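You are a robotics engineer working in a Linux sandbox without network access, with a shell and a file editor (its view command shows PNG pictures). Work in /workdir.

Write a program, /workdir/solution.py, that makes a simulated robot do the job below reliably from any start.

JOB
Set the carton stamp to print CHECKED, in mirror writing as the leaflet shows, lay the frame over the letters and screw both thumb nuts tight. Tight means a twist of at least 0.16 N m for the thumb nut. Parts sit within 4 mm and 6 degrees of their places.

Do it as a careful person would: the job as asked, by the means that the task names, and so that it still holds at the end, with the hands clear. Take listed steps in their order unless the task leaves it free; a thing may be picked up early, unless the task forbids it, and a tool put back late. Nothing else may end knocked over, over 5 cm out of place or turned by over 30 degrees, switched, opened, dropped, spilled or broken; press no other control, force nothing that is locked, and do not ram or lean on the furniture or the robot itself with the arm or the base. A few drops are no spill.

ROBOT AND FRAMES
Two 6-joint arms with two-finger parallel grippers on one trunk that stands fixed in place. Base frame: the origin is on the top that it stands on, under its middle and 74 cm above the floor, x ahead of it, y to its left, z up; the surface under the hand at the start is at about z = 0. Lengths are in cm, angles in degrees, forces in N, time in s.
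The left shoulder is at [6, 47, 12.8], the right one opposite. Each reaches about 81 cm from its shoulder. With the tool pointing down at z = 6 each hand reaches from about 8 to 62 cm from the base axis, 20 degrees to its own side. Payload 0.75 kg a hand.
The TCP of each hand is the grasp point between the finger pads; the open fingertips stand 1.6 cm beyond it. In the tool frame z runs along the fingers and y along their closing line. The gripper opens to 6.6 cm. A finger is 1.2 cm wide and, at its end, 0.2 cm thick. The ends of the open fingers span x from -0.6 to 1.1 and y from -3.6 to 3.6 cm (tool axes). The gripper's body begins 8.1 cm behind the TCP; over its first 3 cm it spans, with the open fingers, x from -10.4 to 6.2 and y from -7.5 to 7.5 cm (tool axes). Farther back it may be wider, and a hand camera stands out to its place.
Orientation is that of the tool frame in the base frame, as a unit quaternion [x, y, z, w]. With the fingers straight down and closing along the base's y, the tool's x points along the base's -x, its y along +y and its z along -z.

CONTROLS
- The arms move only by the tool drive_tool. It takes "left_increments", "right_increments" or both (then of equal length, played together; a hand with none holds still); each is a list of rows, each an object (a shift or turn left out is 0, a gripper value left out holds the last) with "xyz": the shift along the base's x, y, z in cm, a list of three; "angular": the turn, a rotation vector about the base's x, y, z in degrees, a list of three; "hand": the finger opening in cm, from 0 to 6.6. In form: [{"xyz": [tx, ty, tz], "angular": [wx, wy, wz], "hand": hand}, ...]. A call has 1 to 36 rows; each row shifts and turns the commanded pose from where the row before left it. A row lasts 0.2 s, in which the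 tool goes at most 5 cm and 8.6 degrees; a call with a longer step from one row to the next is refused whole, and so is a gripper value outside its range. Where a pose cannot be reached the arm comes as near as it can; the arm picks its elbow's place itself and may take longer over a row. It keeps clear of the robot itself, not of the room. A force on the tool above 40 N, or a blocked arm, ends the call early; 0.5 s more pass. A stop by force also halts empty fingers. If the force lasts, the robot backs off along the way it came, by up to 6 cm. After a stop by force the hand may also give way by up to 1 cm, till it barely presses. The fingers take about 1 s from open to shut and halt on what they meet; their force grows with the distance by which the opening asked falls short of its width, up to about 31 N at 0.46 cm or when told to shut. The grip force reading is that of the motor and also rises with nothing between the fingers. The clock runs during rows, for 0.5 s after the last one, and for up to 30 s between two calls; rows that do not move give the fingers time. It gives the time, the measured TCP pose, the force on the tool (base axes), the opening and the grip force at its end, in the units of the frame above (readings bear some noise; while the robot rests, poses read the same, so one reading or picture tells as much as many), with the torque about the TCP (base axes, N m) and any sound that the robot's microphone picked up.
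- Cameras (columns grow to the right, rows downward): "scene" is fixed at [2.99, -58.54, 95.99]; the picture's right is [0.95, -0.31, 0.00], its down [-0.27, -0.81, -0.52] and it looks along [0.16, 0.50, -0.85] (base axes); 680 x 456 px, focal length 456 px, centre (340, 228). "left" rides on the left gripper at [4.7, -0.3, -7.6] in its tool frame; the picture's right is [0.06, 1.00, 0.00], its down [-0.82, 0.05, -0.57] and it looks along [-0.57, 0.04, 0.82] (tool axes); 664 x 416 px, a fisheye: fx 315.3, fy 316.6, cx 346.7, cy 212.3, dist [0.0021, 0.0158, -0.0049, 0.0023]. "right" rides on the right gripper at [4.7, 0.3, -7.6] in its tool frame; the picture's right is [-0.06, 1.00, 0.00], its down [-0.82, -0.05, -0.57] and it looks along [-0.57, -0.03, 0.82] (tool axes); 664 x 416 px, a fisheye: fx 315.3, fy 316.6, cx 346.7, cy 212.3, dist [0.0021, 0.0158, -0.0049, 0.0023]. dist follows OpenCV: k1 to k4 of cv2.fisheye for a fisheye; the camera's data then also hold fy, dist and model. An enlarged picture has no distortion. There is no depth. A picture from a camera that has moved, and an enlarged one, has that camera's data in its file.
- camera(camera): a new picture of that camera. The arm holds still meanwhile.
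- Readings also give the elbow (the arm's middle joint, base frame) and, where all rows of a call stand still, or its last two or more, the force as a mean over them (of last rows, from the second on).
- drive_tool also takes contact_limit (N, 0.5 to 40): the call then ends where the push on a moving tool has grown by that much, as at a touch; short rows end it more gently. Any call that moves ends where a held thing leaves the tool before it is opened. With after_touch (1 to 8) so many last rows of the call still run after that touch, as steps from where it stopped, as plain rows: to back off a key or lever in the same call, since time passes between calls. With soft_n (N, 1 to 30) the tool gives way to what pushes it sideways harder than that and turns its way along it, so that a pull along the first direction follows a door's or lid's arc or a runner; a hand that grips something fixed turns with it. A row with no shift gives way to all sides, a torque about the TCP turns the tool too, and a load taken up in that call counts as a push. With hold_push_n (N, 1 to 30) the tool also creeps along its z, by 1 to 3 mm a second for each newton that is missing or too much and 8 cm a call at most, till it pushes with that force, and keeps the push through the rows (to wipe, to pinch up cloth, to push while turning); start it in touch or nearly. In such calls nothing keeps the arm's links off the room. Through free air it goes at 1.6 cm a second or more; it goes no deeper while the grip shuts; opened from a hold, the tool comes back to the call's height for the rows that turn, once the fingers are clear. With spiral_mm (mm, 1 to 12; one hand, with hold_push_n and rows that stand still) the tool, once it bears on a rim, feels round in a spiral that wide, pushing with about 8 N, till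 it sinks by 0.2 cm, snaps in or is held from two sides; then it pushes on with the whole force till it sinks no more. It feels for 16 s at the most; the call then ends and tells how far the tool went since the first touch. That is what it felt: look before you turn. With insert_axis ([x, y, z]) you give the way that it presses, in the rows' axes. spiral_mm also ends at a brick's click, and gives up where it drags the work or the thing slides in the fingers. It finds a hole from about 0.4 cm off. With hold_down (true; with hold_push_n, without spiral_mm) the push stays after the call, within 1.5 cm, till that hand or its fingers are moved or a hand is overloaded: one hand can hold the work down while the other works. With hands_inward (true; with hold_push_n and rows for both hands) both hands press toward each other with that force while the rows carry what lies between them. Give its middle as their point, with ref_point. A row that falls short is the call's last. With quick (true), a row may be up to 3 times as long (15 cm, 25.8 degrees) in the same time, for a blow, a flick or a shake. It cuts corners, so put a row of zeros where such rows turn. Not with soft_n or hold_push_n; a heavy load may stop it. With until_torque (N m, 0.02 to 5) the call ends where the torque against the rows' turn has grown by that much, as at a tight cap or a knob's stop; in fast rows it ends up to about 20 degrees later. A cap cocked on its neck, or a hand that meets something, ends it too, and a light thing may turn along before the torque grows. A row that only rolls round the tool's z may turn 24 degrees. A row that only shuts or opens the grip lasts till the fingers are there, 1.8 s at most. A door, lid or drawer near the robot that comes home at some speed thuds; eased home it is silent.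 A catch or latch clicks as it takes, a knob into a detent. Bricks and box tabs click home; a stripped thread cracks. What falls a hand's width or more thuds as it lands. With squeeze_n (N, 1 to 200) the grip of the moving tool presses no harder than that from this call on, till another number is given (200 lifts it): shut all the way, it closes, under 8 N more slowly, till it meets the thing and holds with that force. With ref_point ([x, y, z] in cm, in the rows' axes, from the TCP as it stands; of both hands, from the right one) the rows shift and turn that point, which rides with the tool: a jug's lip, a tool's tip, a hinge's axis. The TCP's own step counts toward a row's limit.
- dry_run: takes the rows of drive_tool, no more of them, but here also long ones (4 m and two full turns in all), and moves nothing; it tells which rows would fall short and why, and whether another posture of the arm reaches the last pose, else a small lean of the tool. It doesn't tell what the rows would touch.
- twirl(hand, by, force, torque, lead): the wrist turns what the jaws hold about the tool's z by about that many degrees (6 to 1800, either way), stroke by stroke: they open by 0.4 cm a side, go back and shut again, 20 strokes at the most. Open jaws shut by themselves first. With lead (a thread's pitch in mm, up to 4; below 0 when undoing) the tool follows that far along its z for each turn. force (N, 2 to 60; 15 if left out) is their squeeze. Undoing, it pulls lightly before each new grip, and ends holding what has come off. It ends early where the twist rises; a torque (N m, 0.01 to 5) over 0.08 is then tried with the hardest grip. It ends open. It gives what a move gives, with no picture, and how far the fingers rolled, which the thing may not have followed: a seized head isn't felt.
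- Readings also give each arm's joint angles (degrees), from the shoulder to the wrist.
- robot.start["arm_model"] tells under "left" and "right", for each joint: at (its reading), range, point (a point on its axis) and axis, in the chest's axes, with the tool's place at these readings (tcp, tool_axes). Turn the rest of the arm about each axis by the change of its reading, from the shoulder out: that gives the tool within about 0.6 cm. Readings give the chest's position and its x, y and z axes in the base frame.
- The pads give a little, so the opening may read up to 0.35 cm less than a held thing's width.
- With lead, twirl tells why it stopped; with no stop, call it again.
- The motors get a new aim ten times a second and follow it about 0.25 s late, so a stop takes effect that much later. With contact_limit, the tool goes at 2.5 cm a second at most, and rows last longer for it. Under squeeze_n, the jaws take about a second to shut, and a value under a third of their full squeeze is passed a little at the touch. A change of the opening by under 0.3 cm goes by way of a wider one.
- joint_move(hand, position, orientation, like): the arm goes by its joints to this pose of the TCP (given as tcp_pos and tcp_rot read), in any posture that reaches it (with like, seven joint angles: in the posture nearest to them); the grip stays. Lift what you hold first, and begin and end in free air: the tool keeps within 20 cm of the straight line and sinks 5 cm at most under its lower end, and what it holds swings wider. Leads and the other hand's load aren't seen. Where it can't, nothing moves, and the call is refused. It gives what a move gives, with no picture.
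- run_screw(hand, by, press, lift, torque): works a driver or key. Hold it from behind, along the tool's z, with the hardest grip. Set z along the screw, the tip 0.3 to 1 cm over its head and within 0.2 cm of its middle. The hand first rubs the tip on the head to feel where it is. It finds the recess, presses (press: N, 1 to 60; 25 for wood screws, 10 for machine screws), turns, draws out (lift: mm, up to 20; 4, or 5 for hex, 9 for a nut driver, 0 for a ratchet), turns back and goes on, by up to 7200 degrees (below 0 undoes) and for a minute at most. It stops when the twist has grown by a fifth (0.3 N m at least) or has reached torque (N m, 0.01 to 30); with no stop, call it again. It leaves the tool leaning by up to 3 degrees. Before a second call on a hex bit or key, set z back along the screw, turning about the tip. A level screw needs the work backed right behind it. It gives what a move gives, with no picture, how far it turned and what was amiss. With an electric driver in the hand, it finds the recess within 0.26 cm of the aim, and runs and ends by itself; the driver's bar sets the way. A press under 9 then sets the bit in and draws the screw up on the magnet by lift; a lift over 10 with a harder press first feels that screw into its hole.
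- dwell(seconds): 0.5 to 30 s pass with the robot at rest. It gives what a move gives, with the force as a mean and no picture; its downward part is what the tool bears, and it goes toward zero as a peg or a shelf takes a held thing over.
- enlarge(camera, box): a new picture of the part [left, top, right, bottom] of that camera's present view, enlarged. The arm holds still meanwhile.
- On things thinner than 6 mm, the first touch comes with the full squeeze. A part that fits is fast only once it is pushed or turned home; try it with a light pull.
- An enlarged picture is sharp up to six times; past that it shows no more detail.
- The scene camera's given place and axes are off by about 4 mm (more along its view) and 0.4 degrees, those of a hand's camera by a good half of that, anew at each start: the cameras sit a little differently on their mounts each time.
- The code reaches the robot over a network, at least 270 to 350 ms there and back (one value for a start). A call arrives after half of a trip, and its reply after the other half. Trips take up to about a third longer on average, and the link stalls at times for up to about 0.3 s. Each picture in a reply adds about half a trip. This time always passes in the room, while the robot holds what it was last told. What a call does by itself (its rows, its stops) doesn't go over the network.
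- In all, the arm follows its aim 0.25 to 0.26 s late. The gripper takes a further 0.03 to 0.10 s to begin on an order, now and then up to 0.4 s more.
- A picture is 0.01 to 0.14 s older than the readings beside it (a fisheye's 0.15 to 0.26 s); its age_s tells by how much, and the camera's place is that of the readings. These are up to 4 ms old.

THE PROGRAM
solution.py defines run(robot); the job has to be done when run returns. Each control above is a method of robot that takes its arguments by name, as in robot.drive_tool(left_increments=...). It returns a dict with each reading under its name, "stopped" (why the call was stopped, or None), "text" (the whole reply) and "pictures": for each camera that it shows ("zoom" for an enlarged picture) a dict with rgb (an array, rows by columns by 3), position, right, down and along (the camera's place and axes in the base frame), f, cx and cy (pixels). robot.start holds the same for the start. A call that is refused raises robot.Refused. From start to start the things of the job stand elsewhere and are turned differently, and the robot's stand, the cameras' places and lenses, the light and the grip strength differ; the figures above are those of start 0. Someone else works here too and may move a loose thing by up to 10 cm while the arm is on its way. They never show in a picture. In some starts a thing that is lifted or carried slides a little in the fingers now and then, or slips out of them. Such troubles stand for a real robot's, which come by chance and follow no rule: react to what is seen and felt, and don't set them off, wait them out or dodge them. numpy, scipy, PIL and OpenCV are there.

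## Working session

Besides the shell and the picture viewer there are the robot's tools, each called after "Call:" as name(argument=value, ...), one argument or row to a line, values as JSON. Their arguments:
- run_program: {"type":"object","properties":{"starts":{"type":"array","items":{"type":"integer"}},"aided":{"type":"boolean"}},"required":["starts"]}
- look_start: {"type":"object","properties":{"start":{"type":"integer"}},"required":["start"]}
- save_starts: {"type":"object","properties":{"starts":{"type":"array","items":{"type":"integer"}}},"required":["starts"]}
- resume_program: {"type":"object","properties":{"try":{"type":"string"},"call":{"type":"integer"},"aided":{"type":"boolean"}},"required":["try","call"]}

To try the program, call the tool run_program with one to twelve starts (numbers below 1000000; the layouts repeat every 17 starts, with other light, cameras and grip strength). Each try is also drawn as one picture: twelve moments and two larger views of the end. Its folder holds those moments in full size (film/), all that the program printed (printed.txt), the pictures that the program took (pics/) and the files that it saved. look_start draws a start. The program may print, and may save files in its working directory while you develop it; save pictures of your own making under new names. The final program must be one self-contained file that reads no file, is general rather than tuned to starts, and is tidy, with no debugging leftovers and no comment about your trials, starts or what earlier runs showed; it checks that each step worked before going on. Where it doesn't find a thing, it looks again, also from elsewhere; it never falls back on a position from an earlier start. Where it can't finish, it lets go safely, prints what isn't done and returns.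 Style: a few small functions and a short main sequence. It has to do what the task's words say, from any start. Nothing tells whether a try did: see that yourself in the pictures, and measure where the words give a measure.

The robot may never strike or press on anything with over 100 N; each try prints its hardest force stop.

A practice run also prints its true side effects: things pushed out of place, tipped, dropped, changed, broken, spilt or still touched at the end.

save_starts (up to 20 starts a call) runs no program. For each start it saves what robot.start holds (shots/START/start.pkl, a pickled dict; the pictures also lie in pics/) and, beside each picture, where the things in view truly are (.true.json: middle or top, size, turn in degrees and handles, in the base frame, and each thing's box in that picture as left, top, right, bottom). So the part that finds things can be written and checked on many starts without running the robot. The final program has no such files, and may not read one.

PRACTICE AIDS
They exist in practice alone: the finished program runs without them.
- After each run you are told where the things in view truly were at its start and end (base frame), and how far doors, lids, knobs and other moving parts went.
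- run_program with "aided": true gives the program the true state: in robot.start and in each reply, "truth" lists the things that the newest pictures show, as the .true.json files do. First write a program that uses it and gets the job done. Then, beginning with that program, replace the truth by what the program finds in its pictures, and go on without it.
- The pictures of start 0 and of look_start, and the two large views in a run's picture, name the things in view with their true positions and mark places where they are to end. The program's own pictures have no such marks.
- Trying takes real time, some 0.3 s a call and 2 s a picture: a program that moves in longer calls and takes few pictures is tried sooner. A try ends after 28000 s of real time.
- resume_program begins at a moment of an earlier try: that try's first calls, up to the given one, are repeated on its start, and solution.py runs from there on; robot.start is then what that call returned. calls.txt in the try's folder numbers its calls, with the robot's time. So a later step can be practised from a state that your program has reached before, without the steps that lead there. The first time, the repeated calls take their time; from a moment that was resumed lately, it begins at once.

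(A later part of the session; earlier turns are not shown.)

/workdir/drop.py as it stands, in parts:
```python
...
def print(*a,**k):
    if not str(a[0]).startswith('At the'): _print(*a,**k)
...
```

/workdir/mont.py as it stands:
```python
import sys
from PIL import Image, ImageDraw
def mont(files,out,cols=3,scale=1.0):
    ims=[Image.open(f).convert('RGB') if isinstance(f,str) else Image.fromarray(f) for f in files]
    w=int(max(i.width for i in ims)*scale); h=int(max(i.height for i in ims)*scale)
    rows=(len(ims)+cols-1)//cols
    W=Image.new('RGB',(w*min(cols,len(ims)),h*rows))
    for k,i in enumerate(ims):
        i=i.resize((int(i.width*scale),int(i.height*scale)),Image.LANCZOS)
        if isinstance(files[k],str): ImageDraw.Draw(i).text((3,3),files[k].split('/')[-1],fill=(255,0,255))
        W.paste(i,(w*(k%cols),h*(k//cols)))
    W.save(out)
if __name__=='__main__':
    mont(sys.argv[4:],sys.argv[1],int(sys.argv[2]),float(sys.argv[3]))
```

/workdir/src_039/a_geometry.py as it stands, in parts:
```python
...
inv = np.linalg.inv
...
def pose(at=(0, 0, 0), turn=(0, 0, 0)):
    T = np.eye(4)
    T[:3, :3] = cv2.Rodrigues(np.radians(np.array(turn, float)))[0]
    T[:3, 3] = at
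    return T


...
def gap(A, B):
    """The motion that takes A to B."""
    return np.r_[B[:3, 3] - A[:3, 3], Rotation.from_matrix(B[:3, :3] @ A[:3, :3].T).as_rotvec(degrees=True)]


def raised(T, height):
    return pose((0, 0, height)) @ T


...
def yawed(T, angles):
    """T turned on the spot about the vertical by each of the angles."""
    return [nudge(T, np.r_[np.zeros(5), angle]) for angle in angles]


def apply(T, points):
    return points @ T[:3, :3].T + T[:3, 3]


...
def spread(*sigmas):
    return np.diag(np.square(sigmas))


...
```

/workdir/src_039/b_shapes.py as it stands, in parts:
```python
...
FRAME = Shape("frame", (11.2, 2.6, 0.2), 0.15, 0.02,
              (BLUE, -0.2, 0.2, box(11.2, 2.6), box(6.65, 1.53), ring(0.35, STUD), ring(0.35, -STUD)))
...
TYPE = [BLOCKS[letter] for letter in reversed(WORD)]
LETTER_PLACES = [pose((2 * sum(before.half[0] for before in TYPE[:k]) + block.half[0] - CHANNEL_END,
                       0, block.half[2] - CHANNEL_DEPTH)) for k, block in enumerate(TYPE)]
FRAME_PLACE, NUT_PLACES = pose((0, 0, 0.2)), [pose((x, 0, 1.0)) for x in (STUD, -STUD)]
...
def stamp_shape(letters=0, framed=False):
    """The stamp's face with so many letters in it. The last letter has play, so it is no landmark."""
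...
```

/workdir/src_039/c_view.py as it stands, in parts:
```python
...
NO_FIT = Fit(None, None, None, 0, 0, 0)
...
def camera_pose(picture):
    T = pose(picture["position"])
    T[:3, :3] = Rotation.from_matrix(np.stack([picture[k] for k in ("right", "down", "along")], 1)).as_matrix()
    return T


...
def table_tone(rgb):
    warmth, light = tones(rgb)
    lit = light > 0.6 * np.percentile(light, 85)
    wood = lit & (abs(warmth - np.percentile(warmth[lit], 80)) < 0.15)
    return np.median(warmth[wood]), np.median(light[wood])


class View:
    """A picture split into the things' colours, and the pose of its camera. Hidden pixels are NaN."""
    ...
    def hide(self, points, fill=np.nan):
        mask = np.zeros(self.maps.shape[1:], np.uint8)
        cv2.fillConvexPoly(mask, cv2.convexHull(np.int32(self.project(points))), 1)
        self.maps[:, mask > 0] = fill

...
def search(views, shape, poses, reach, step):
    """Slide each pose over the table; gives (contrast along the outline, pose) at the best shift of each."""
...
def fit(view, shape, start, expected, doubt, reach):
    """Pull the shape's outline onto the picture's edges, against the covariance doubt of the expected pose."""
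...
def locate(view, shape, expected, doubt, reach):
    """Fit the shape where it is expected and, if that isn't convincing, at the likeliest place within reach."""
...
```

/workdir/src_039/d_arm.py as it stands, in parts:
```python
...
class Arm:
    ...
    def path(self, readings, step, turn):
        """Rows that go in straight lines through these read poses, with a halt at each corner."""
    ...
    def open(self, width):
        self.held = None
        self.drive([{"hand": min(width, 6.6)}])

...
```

View /workdir/runs/040_start115/film.png

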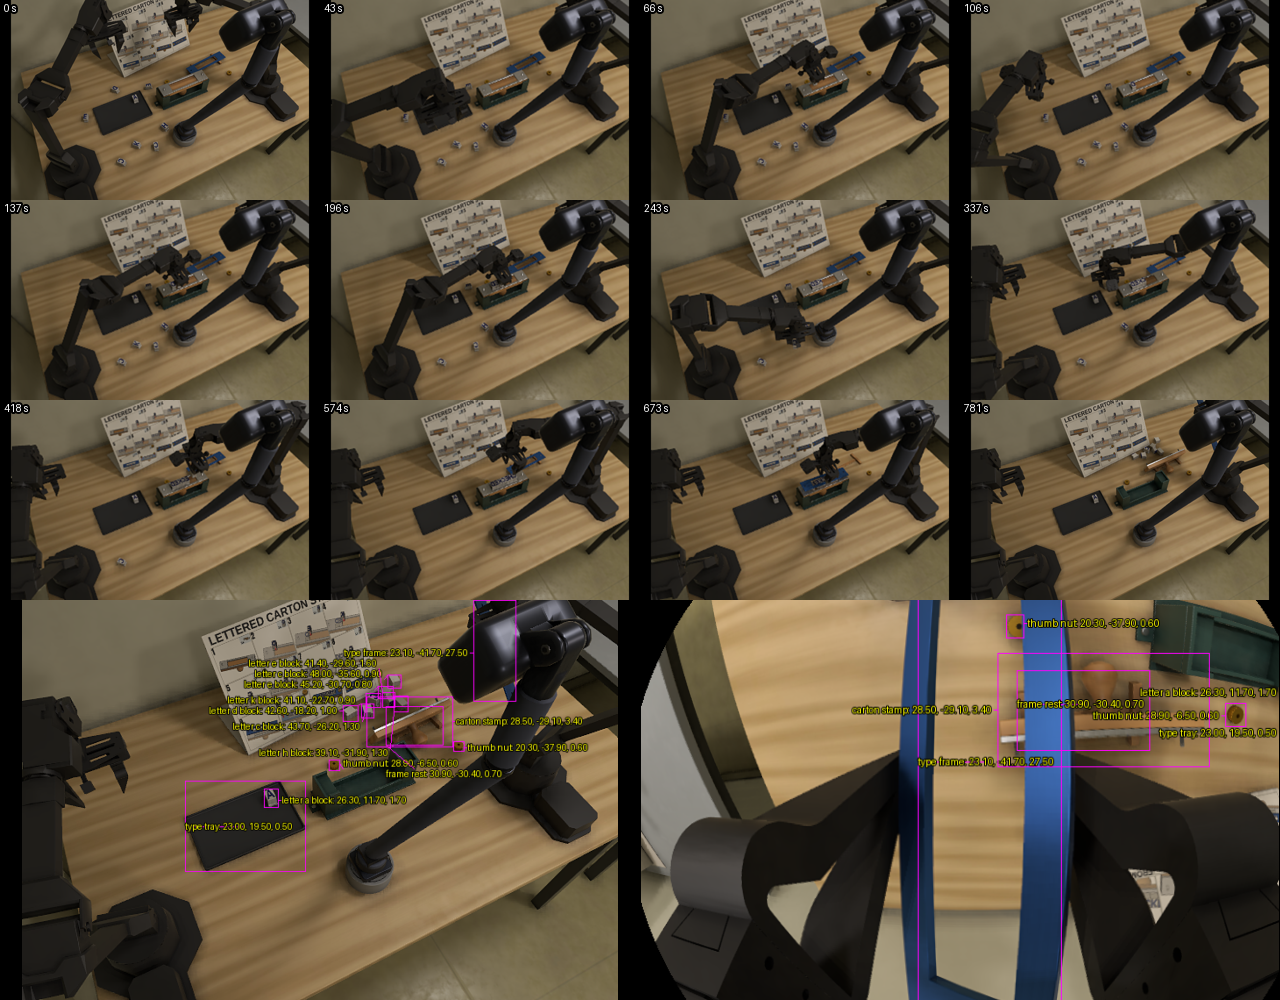

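```bash
cd /workdir && ls runs/040_start115 && ls runs/040_start115/pics | grep png | tail -n 45 | tr '\n' ' ' && echo && sed -n 500,630p runs/040_start115/calls.txt | cut -c1-220; cat t48.py; cat build.py; cat ed.py; ls src
```

```text
calls.txt
film
film.png
pics
printed.txt
solution.py
482_zoom.png 488_zoom.png 491_zoom.png 495_zoom.png 499_zoom.png 505_zoom.png 508_zoom.png 517_zoom.png 521_zoom.png 525_zoom.png 531_zoom.png 539_zoom.png 543_zoom.png 548_zoom.png 554_zoom.png 563_zoom.png 566_zoom.png 572_zoom.png 576_zoom.png 583_zoom.png 586_zoom.png 590_zoom.png 595_zoom.png 600_zoom.png 603_zoom.png 607_zoom.png 612_zoom.png 622_zoom.png 625_zoom.png 628_right.png 631_right.png 634_right.png 637_right.png 640_right.png 643_right.png 646_right.png 649_right.png 652_right.png 656_right.png 659_right.png 662_right.png 665_right.png 668_right.png 671_right.png 674_right.png 
500 641.0 s enlarge
501 642.3 s drive_tool
502 643.4 s drive_tool
503 644.4 s drive_tool
504 645.6 s drive_tool
505 646.6 s drive_tool
506 647.0 s enlarge
507 648.4 s drive_tool
508 649.4 s drive_tool
509 650.5 s drive_tool
510 651.5 s drive_tool
511 652.5 s drive_tool
512 653.5 s drive_tool
513 654.5 s drive_tool
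514 655.6 s drive_tool
515 655.9 s enlarge
516 657.4 s drive_tool
517 658.4 s drive_tool
518 658.7 s enlarge
519 660.1 s drive_tool
520 661.2 s drive_tool
521 662.2 s drive_tool
522 663.2 s drive_tool
523 664.3 s drive_tool
524 664.6 s enlarge
525 666.0 s drive_tool
526 667.0 s drive_tool
527 668.1 s drive_tool
528 668.4 s enlarge
529 669.7 s drive_tool
530 670.7 s drive_tool
531 671.8 s drive_tool
532 672.8 s drive_tool
533 673.8 s drive_tool
534 674.1 s enlarge
535 675.6 s drive_tool
536 676.6 s drive_tool
537 677.0 s enlarge
538 678.3 s drive_tool
539 679.3 s drive_tool
540 680.4 s drive_tool
541 680.7 s enlarge
542 682.0 s drive_tool
543 683.0 s drive_tool
544 684.1 s drive_tool
545 685.2 s drive_tool
546 685.5 s enlarge
547 686.8 s drive_tool
548 687.8 s drive_tool
549 688.8 s drive_tool
550 689.9 s drive_tool
551 690.1 s enlarge
552 691.4 s drive_tool
553 692.5 s drive_tool
554 692.8 s enlarge
555 694.1 s drive_tool
556 695.1 s drive_tool
557 696.1 s drive_tool
558 696.5 s enlarge
559 697.8 s drive_tool
560 698.8 s drive_tool
561 699.8 s drive_tool
562 700.8 s drive_tool
563 701.1 s enlarge
564 702.5 s drive_tool
565 703.5 s drive_tool
566 704.5 s drive_tool
567 705.6 s drive_tool
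568 706.6 s drive_tool
569 707.6 s drive_tool
570 708.7 s drive_tool
571 709.7 s drive_tool
572 710.0 s enlarge
573 711.6 s drive_tool
574 712.7 s drive_tool
575 713.0 s enlarge
576 715.0 s drive_tool
577 717.0 s drive_tool
578 717.3 s camera
579 720.4 s drive_tool
580 721.4 s drive_tool
581 722.0 s camera
582 723.7 s drive_tool
583 724.8 s drive_tool
584 725.4 s camera
585 727.2 s drive_tool
586 728.2 s drive_tool
587 728.8 s camera
588 730.6 s drive_tool
589 731.7 s drive_tool
590 732.3 s camera
591 734.1 s drive_tool
592 735.2 s drive_tool
593 735.8 s camera
594 737.7 s drive_tool
595 739.0 s drive_tool
596 739.5 s camera
597 741.4 s drive_tool
598 742.4 s drive_tool
599 743.0 s camera
600 744.9 s drive_tool
601 746.0 s drive_tool
602 746.6 s camera
603 748.5 s drive_tool
604 749.5 s drive_tool
605 750.1 s camera
606 752.0 s drive_tool
607 753.0 s drive_tool
608 753.7 s camera
609 755.5 s drive_tool
610 756.7 s drive_tool
611 757.3 s camera
612 759.1 s drive_tool
613 760.1 s drive_tool
614 760.7 s camera
615 762.5 s drive_tool
616 763.6 s drive_tool
617 764.2 s camera
618 766.0 s drive_tool
619 767.1 s drive_tool
620 767.7 s camera
621 769.6 s drive_tool
622 770.6 s drive_tool
623 771.2 s camera
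624 773.0 s drive_tool
625 774.0 s drive_tool
626 775.2 s drive_tool
627 777.1 s drive_tool
628 780.8 s drive_tool
import glob,sys,cv2,json,numpy as np,re
from mont import mont
d=sys.argv[1]; a,b=int(sys.argv[2]),int(sys.argv[3]); w=int(sys.argv[4]); cols=int(sys.argv[5])
fs=sorted(glob.glob(d+'/pics/*.png'),key=lambda s:int(re.search(r'pics/(\d+)',s)[1]))
ims=[]
for f in fs:
    n=int(re.search(r'pics/(\d+)',f)[1])
    if a<=n<=b:
        im=cv2.imread(f)[...,::-1]; s=w/max(im.shape[:2]); im=cv2.resize(im,None,fx=s,fy=s,interpolation=cv2.INTER_AREA); im=np.clip(im*1.3,0,255).astype(np.uint8)
        im=cv2.copyMakeBorder(im,0,w-im.shape[0],0,w-im.shape[1],0)
        cv2.putText(im,f.split('/')[-1][:-4],(4,16),0,0.5,(255,255,0),1); ims.append(im)
print(len(ims)); mont(ims,'v/a.png',cols)
import sys,glob
src=''.join(open(f).read() for f in sorted(glob.glob('/workdir/src/[a-y]_*.py'))).rstrip()+'\n'
if sys.argv[1:]!=['final']:
    ex=open(sys.argv[1]).read() if sys.argv[1:] else ''
    src+='\n\n'+ex+'\nVIZ=""\nTRACED='+open('/workdir/traced.txt').read()+open('/workdir/dev.py').read()
open('/workdir/solution.py','w').write(src); compile(src,'s','exec'); print(len(src.splitlines()),'lines')
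def sub(path,*pairs):
    p='/workdir/src/'+path; s=open(p).read()
    for a,b in zip(pairs[::2],pairs[1::2]):
        assert s.count(a)==1,(path,s.count(a),a[:70]); s=s.replace(a,b)
    open(p,'w').write(s)
a_geometry.py
b_shapes.py
c_view.py
d_arm.py
e_scene.py
f_plan.py
g_job.py
```

```bash
cd /workdir && python3 t48.py runs/040_start115 525 631 330 6
```

```text
22
```

View /workdir/v/a.png

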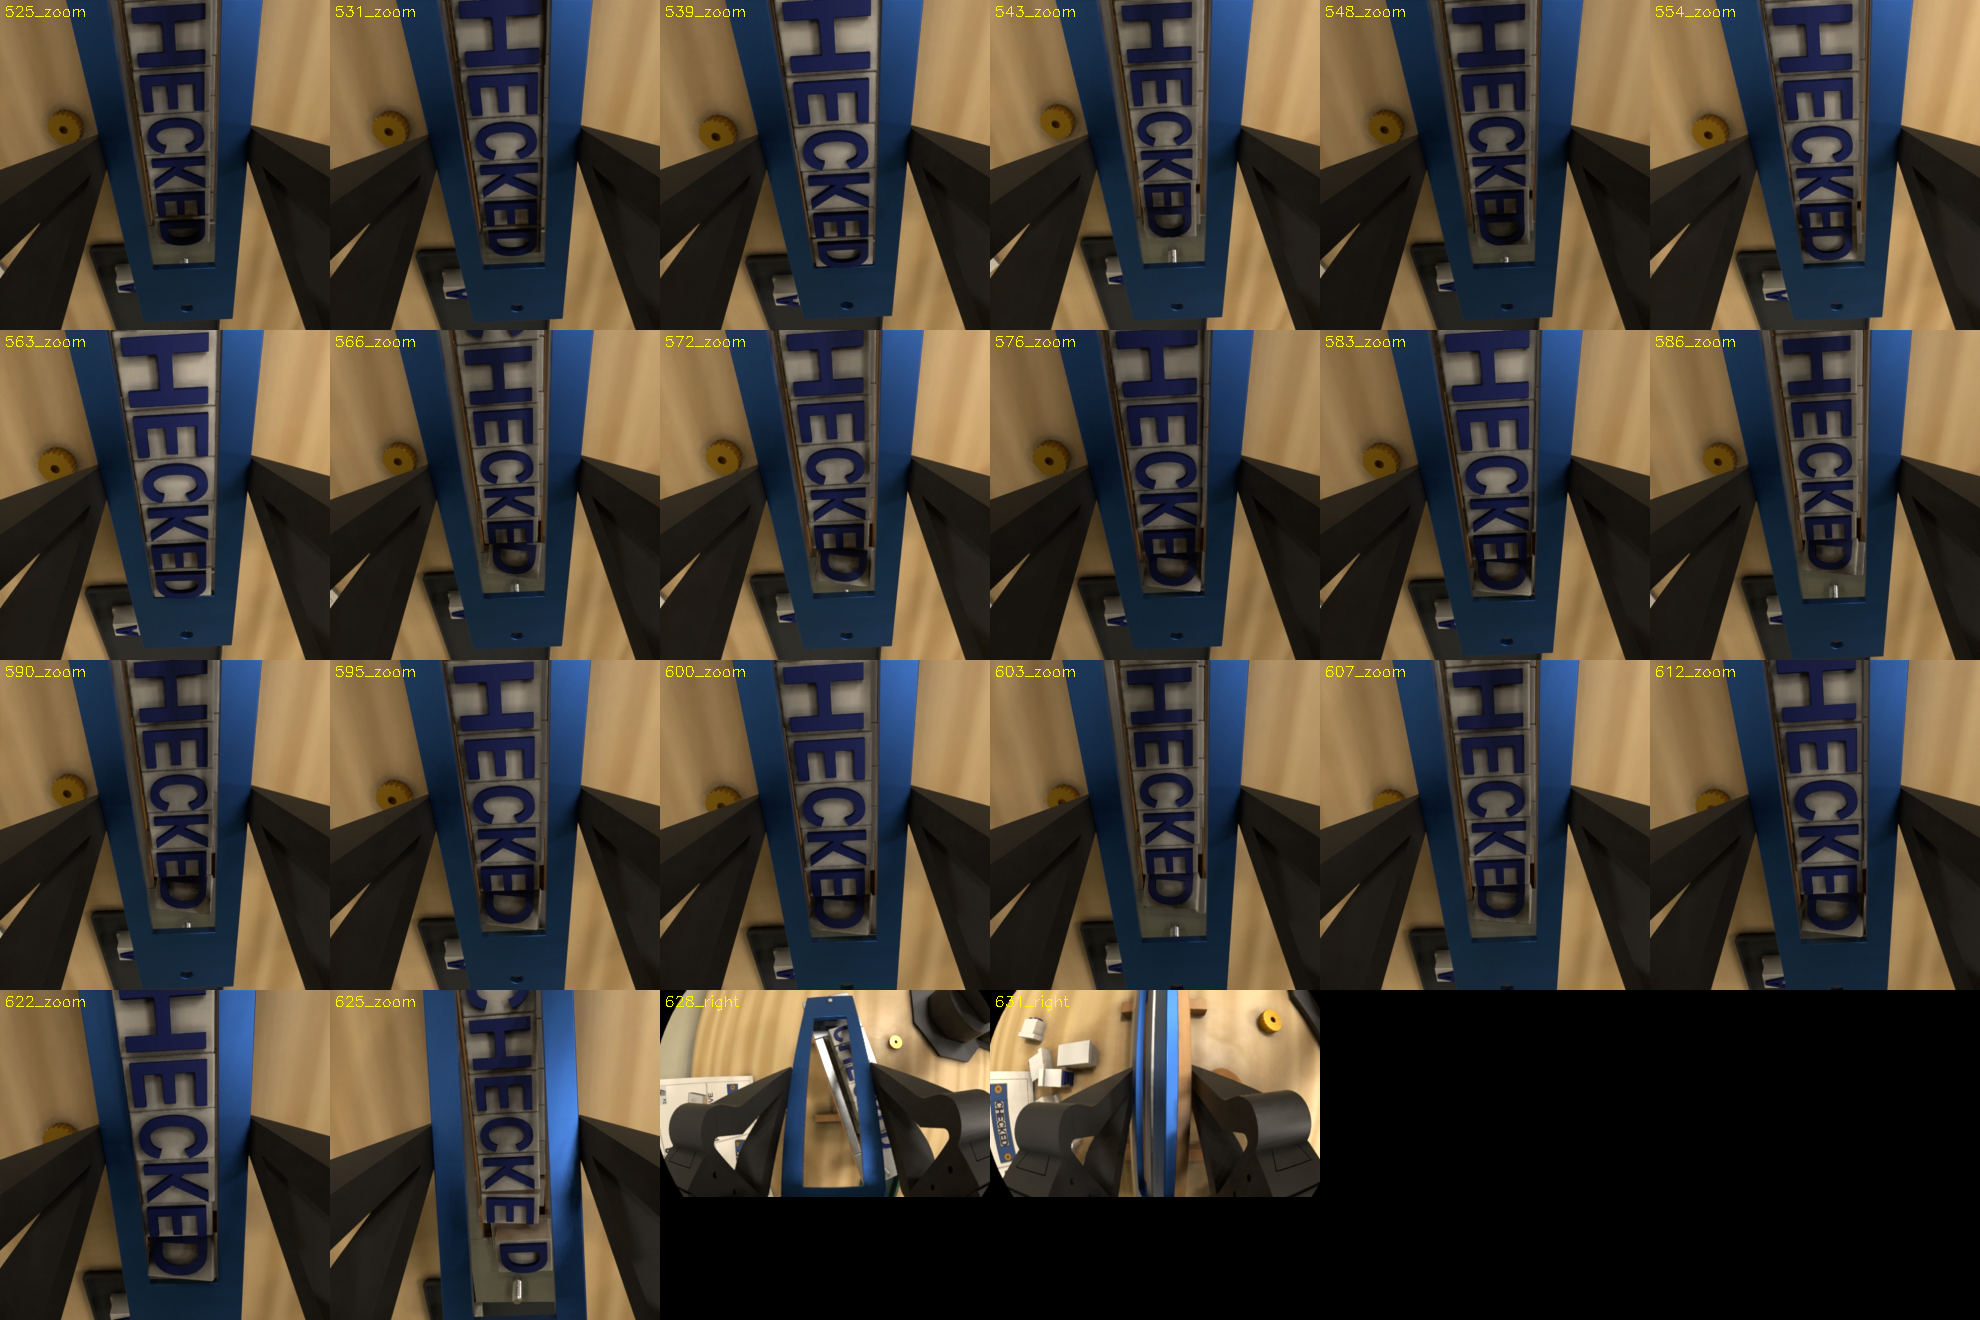

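```bash
cd /workdir && cat dev.py; cat traced.txt; ls *.py | tr '\n' ' '; ls -t exp*.py | head -3; cat $(ls -t exp*.py | head -1)
```

```text
# ==================================================================== development logging
import pickle, time, traceback, os
exec(VIZ)
class Tap:
    def __init__(s, robot):
        s._r=robot; s.start=robot.start; s.Refused=robot.Refused; s.log=[]; s.t=0; s.npic=0
    def __getattr__(s, name):
        def call(**kw):
            r=getattr(s._r,name)(**kw); s.t=r.get('time_s',s.t)
            q=dict(r)
            if r.get('pictures'):
                q['pictures']={k:dict(p,rgb=cv2.imencode('.png',p['rgb'],[cv2.IMWRITE_PNG_COMPRESSION,1])[1]) for k,p in r['pictures'].items()}; s.npic+=1
            s.log.append((name,kw,q)); s.last=r
            if r.get('stopped'): say('STOPPED',name,r['stopped'])
            odd=[l for l in r.get('text','').split('\n') if 'sound' in l or 'heard' in l or 'crack' in l]
            if odd: say('SOUND',odd)
            if len(s.log)%40==0: open('trace.txt','w').write('\n'.join(LINES)+'\n')
            return r
        return call
TAP=None; LINES=[]
def say(*a):
    LINES.append('%4d %6.1f '%(len(TAP.log),TAP.t)+' '.join(('%.2f'%x if isinstance(x,(float,np.floating)) else str(x)) for x in a))
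np.set_printoptions(precision=2,suppress=True,linewidth=200)
def brief(T): return '(%.2f %.2f %.2f y%.1f t%.1f)'%(*T[:3,3],heading(T[:3,0]),np.degrees(np.arccos(np.clip(T[2,2],-1,1))))
def show(x):
    if isinstance(x,Thing): return x.shape.name+brief(x.pose)
    if isinstance(x,Arm): return x.side
    if isinstance(x,Pick): return 'Pick(%.2f %s hand%s %s)'%(x.total,x.arm.side,brief(x.grip.hand),x.direct)
    if isinstance(x,Shape): return x.name
    if isinstance(x,Fit): return 'nofit' if x.shape is None else '%s%s sh%.2f bl%.2f seen%.2f'%(x.shape.name,brief(x.pose),x.share,x.blue,x.seen)
    if isinstance(x,np.ndarray): return brief(x) if x.shape==(4,4) else str(x) if x.size<9 else '[..]'
    if isinstance(x,(list,tuple)): return '['+' '.join(show(y) for y in x[:7])+']'
    if isinstance(x,(View,Scene,Alignment)) or type(x).__name__ in ('Job','dict_values'): return ''
    return '%.2f'%x if isinstance(x,(float,np.floating)) else str(x)
def trace(owner,name,enter=False,extra=None):
    f=owner[name] if isinstance(owner,dict) else getattr(owner,name)
    def g(*a,**k):
        args=' '.join(show(x) for x in a); n=len(TAP.log)
        if enter: say('>',name,args)
        try: r=f(*a,**k)
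        except Trouble as e:
            say('!',name,e); raise
        say('<' if enter else ' ',name,'' if enter else args,'=',show(r),extra(a,r,len(TAP.log)-n) if extra else ''); return r
    if isinstance(owner,dict): owner[name]=g
    else: setattr(owner,name,g)
FITS=[]
_fit=fit
def fit(view,shape,start,expected,doubt,reach):
    r=_fit(view,shape,start,expected,doubt,reach)
    if not hasattr(view,'n'): view.n=len(TAP.log)
    FITS.append((view.n,shape.name,view.camera,r.pose,r.share,r.blue,r.seen,start,expected,doubt,reach,getattr(getattr(view,'arm',None),'tone',None),np.packbits(np.isnan(view.maps[0])) if not FITS or FITS[-1][0]!=view.n or FITS[-1][1]!=shape.name else None,(len(shape.prisms)-1,shape.prisms[0][0]==BLUE) if shape.name=='stamp' else None))
    view.lastfit=r
    return r
_hv=HandView.__init__
def _hv2(s,*a): s.n=len(TAP.log); _hv(s,*a)
HandView.__init__=_hv2
trace(Arm,'move',extra=lambda a,r,n:'n%d miss %s F %s'%(n,gap(a[0].tool,a[1]),TAP.last.get(a[0].side+'_contact_force')))
trace(Alignment,'measure',extra=lambda a,r,n:'#%d sh%.2f e %s'%(a[1].n,a[1].lastfit.share,a[0].error(a[1].arm,a[1].reading)))
trace(globals(),'recognise',extra=lambda a,r,n:'#%d'%a[0].n)
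trace(globals(),'read_letter',extra=lambda a,r,n:'#%d'%a[0].n)
trace(Arm,'press',extra=lambda a,r,n:'tool %s F %s | %s'%(brief(a[0].tool),TAP.last.get(a[0].side+'_contact_force'),' '.join(l for l in TAP.last['text'].split('\n') if not l.startswith(('left','right','time_s','chest')))))
trace(Arm,'roll',extra=lambda a,r,n:'tool %s j6 %.0f w %.2f twist %.2f F %s'%(brief(a[0].tool),TAP.last[a[0].side+'_joint angles'][6],a[0].opening,a[0].twist,TAP.last[a[0].side+'_contact_force']))
#extra=lambda a,r,n:'tool %s w %.2f %s'%(brief(a[0].tool),a[0].opening,' '.join(l for l in TAP.last['text'].split('\n') if not l.startswith(('left','right','time_s','chest','stopped')))))
trace(Job,'check',extra=lambda a,r,n:'#%d sh%.2f miss %s'%(len(TAP.log),FITS[-1][4],gap(a[3],a[2].pose)))
trace(Arm,'close',extra=lambda a,r,n:'w %.2f'%a[0].opening)
trace(Scene,'inspect',extra=lambda a,r,n:'#%d'%len(TAP.log)); trace(Scene,'survey',extra=lambda a,r,n:' '.join(show(t) for t in a[0].loose)+' stamp'+brief(a[0].stamp)+' leaflet'+brief(a[0].leaflet))
trace(Job,'measure_held',extra=lambda a,r,n:'#%d sh%.2f grip %s'%(a[2].n,a[2].lastfit.share,gap(POINT_DOWN if a[1].grip[0,0]<0 else pose(turn=(180,0,0)),a[1].grip)))
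trace(Job,'observe',extra=lambda a,r,n:str(gap(np.eye(4),r)))
if 'Job' in globals():
    for n in TRACED:
        if hasattr(Job,n): trace(Job,n,True)
        elif n in globals(): trace(globals(),n,True)
_run=globals().get('experiment') or run
def run(robot):
    global TAP
    TAP=Tap(robot); t=time.time(); c=time.process_time()
    try: _run(TAP)
    except Exception: say(traceback.format_exc()); print(traceback.format_exc()[-1500:])
    finally:
        open('trace.txt','w').write('\n'.join(LINES)+'\n')
        pickle.dump((robot.start,TAP.log,FITS),open('log.pkl','wb'))
        print('calls %d pics %d sim %.0f real %.0f cpu %.0f troubles %d'%(len(TAP.log),TAP.npic,TAP.t,time.time()-t,time.process_time()-c,sum('! set_letter' in l or '! lay_frame' in l or '! screw_nut' in l for l in LINES)))
trace(Arm,'sink',extra=lambda a,r,n:'n%d miss %s F %s'%(n,gap(a[0].tool,a[1]),TAP.last.get(a[0].side+'_contact_force')))
trace(Arm,'reaches',extra=lambda a,r,n:'' if r else TAP.last['text'][:150])
["find","approach","set_down","set_letter","lay_frame","screw_nut","recover"]
a1.py a2.py build.py calls.py crop.py dev.py drop.py e.py ed.py ex1.py ex2.py ex3.py ex4.py ex5.py ex6.py ex7.py ex8.py ex9.py exlib.py g1.py g2.py g3.py g4.py g5.py g6.py g7.py geo.py ins.py kin.py lib.py mont.py nuts.py nutstat.py replay.py rl.py slides.py slips.py slips2.py solution.py starts.py sv.py t1.py t10.py t11.py t12.py t13.py t14.py t15.py t16.py t17.py t18.py t19.py t2.py t20.py t21.py t22.py t23.py t24.py t25.py t26.py t27.py t28.py t29.py t3.py t30.py t31.py t32.py t33.py t34.py t35.py t36.py t37.py t38.py t39.py t4.py t40.py t41.py t42.py t43.py t44.py t45.py t46.py t47.py t48.py t49.py t5.py t50.py t51.py t52.py t53.py t54.py t55.py t6.py t7.py t8.py t9.py truth.py unused.py viz.py vw.py x1.py x2.py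 x3.py x4.py ls: cannot access 'exp*.py': No such file or directory
ls: cannot access 'exp*.py': No such file or directory
```

```bash
cd /workdir && cat > t56.py <<'EOF'
import sys,glob,re,json,cv2,numpy as np
sys.path.insert(0,'runs/039_start122'); from solution import *
np.set_printoptions(precision=2,suppress=True,linewidth=200)
d=sys.argv[1]; sx,sy=float(sys.argv[2]),float(sys.argv[3]); ns=[int(a) for a in sys.argv[4:]]
def load(f):
    p=json.load(open(f[:-4]+'.json')); p['rgb']=cv2.imread(f)[...,::-1].copy(); return p
tone=table_tone(load(d+'/pics/000_right.png')['rgb'])
S=pose((sx,sy,9.1),(0,0,-90)); G=None
for n in ns:
    p=load(f'{d}/pics/{n:03d}_zoom.png'); C=camera_pose(p); v=View(p,C,tone)
    if G is None:
        best=NO_FIT
        for z in (3,4,5,6,7):
            _,T=search([v],FRAME,yawed(raised(S,z),range(-8,9,2)),2,0.15)[0]
            f=fit(v,FRAME,T,T,spread(1,1,1,6,6,6),0.6)
            if f.share>best.share: best=f
        f=best
    else: f=fit(v,FRAME,C@G,C@G,spread(.3,.3,.3,5,5,5),0.5)
    G=inv(C)@f.pose
    for part in FRAME.parts: v.hide(apply(f.pose,part))
    s=locate(v,stamp_shape(7),S,spread(.5,.5,.5,3,3,3),1.0); s=fit(v,stamp_shape(7),s.pose,s.pose,spread(.5,.5,.5,3,3,3),0.3); S=s.pose
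    L=[fit(v,b,S@T,S@T,spread(.3,.2,.1,1,1,2),0.3) for b,T in zip(TYPE,LETTER_PLACES)]
    F=inv(S)@f.pose
    print(n,'frame',gap(FRAME_PLACE,F),'sh %.2f %.2f'%(f.share,s.share),'letters dx',np.array([gap(T,inv(S)@l.pose)[0] for l,T in zip(L,LETTER_PLACES)]))
EOF
timeout 60 python3 t56.py runs/040_start115 20 -10 525 531 539 543 548 554 563 566 572 576 583 &
python3 - <<'EOF'
import cv2,numpy as np
ims=[cv2.resize(np.clip(cv2.imread(f'/workdir/runs/040_start115/pics/{n}_zoom.png')*1.7,0,255).astype(np.uint8),(640,640)) for n in (495,499,531,539,543,563)]
cv2.imwrite('/workdir/v/a.png',np.vstack([np.hstack(ims[:3]),np.hstack(ims[3:])]))
EOF
ls -t x?.py ex?.py | head -2; cat $(ls -t x?.py ex?.py | head -1); wait
```

```text
ex9.py
ex8.py
def experiment(robot):
    reply=robot.drive_tool(left_increments=[{'hand':6.6}],right_increments=[{'hand':6.6}])
    print(list(robot.start), list(robot.start.get('pictures',{})))
    first=pickle.load(open('/workdir/runs/036_start102/log.pkl','rb'))[0] if os.path.exists('/workdir/runs/036_start102/log.pkl') else None
    if first is None:
        first=dict(robot.start,**reply); first['pictures']={s:robot.camera(camera=s)['pictures'][s] for s in SIDES}
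        first['arm_model']=ARM_MODEL
    robot.start=first
    job=Job(robot)
    for arm,tone in zip(job.arms,TONES): arm.note(reply); arm.tone=tone
    job.placed=[Thing(b,T) for b,T in zip(TYPE,LETTER_PLACES)]
    def find_stamp():
        job.alignment.first_stamp=pose((30,-10,9.1),(0,0,-90))
        for v in sorted(job.views,key=lambda v:norm(v.eye-(30,-10,9))): job.sight_stamp(v.refresh(),3)
        return True
    job.find_stamp=find_stamp
    job.take_stock()
    print([show(t) for t in job.loose])
    steps = [(job.set_letter, block, place) for block, place in zip(TYPE, LETTER_PLACES)]
    steps += [(job.lay_frame, FRAME, FRAME_PLACE)]
    job.loose.append(Thing(TYPE[2],job.stamp@pose((0.5,0.3,0))@LETTER_PLACES[2]))
    try: job.fetch(TYPE[2],LETTER_PLACES[2])
    except Trouble as e: print('twin test:',e)
    left=steps[7:]
    while left and job.persist(*left[0]): left=steps[len(job.placed):]
    job.retire()
ARM_MODEL={'left': {'at': [49.7, 3.52, 0.0, 76.27, -0.01, 101.11, 49.41], 'range': [[-175.0, 175.0], [-104.0, 70.0], [0.0, 0.0], [2.0, 178.0], [-175.0, 175.0], [-105.0, 126.0], [-175.0, 175.0]], 'point': [[6.0, 47.0, -4.8], [6.0, 47.0, 0.0], [6.0, 47.0, 0.0], [11.04, 41.06, 29.58], [23.77, 26.05, 33.13], [30.13, 18.54, 34.9], [30.03, 18.67, 24.43]], 'axis': [[0.0, 0.0, -1.0], [0.7627, 0.6468, 0.0], [0.0, 0.0, 0.0], [0.7627, 0.6468, 0.0], [-0.6365, 0.7506, -0.1773], [0.7627, 0.6468, 0.0002], [0.01, -0.0121, 0.9999]], 'slides': [False, False, False, False, False, False, False], 'tcp': [29.94, 18.79, 14.93], 'tool_axes': [[-0.9999, 0.0042, 0.0092], [0.0043, 0.9999, 0.0121], [-0.0092, 0.0121, -0.9999]]}, 'right': {'at': [62.26, 36.26, 0.0, 25.77, 0.08, 118.99, 61.98], 'range': [[-175.0, 175.0], [-104.0, 70.0], [0.0, 0.0], [2.0, 178.0], [-175.0, 175.0], [-105.0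, 126.0], [-175.0, 175.0]], 'point': [[6.0, -47.0, -4.8], [6.0, -47.0, 0.0], [6.0, -47.0, 0.0], [16.49, -27.05, 20.67], [24.72, -11.41, 30.05], [28.83, -3.59, 34.74], [28.73, -3.75, 24.27]], 'axis': [[0.0, 0.0, 1.0], [-0.8851, 0.4655, 0.0], [0.0, 0.0, 0.0], [-0.8851, 0.4655, 0.0], [0.4111, 0.7817, 0.469], [-0.8854, 0.4649, 0.0013], [-0.0094, -0.0152, -0.9998]], 'slides': [False, False, False, False, False, False, False], 'tcp': [28.65, -3.9, 14.77], 'tool_axes': [[-1.0, -0.0047, 0.0087], [-0.0048, 0.9999, -0.0151], [-0.0086, -0.0152, -0.9998]]}}
TONES=[(0.5858708620071411, 137.27154541015625), (0.6328193545341492, 116.84306335449219)]
525 frame [ 0.01  0.02  3.11  0.07 -0.09 -0.22] sh 0.97 0.96 letters dx [-0.09 -0.01  0.01 -0.02 -0.    0.01  0.01]
531 frame [-0.15  0.04  2.26  0.31 -0.37  0.16] sh 0.97 0.97 letters dx [-0.1   0.01  0.01 -0.01  0.    0.01  0.  ]
539 frame [-0.25  0.03  1.5   0.5  -1.53 -0.25] sh 0.93 0.98 letters dx [-0.1   0.01 -0.01 -0.03 -0.01  0.01  0.  ]
543 frame [-0.02 -0.06  3.74  0.54 -0.32  0.5 ] sh 0.97 0.92 letters dx [-0.03 -0.01  0.02 -0.01  0.    0.01  0.  ]
548 frame [ 0.02  0.05  3.26 -0.17 -1.03  0.14] sh 0.96 0.91 letters dx [-0.06  0.    0.01 -0.03 -0.    0.01  0.03]
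554 frame [-0.02 -0.14  2.3   0.13 -1.69  0.43] sh 0.97 0.90 letters dx [-0.05  0.03  0.02 -0.02 -0.01  0.02  0.03]
563 frame [-0.13 -0.02  1.51 -0.65 -1.08  0.24] sh 0.93 0.97 letters dx [-0.04  0.09 -0.05 -0.02 -0.01  0.   -0.  ]
566 frame [ 0.35  0.02  3.82  0.33 -1.97 -0.74] sh 0.97 0.90 letters dx [-0.18 -0.02 -0.01 -0.01  0.    0.02  0.06]
572 frame [-0.11 -0.02  2.81  0.75 -1.23 -0.65] sh 0.96 0.89 letters dx [-0.24  0.02  0.   -0.02 -0.    0.   -0.  ]
576 frame [-0.19  0.01  2.31  0.95 -0.61  0.02] sh 0.97 0.92 letters dx [ 0.02  0.03  0.01 -0.    0.01  0.01 -0.  ]
583 frame [-0.14  0.05  2.01 -0.22  2.02  0.16] sh 0.97 0.92 letters dx [-0.04  0.   -0.   -0.01  0.01  0.   -0.  ]
```

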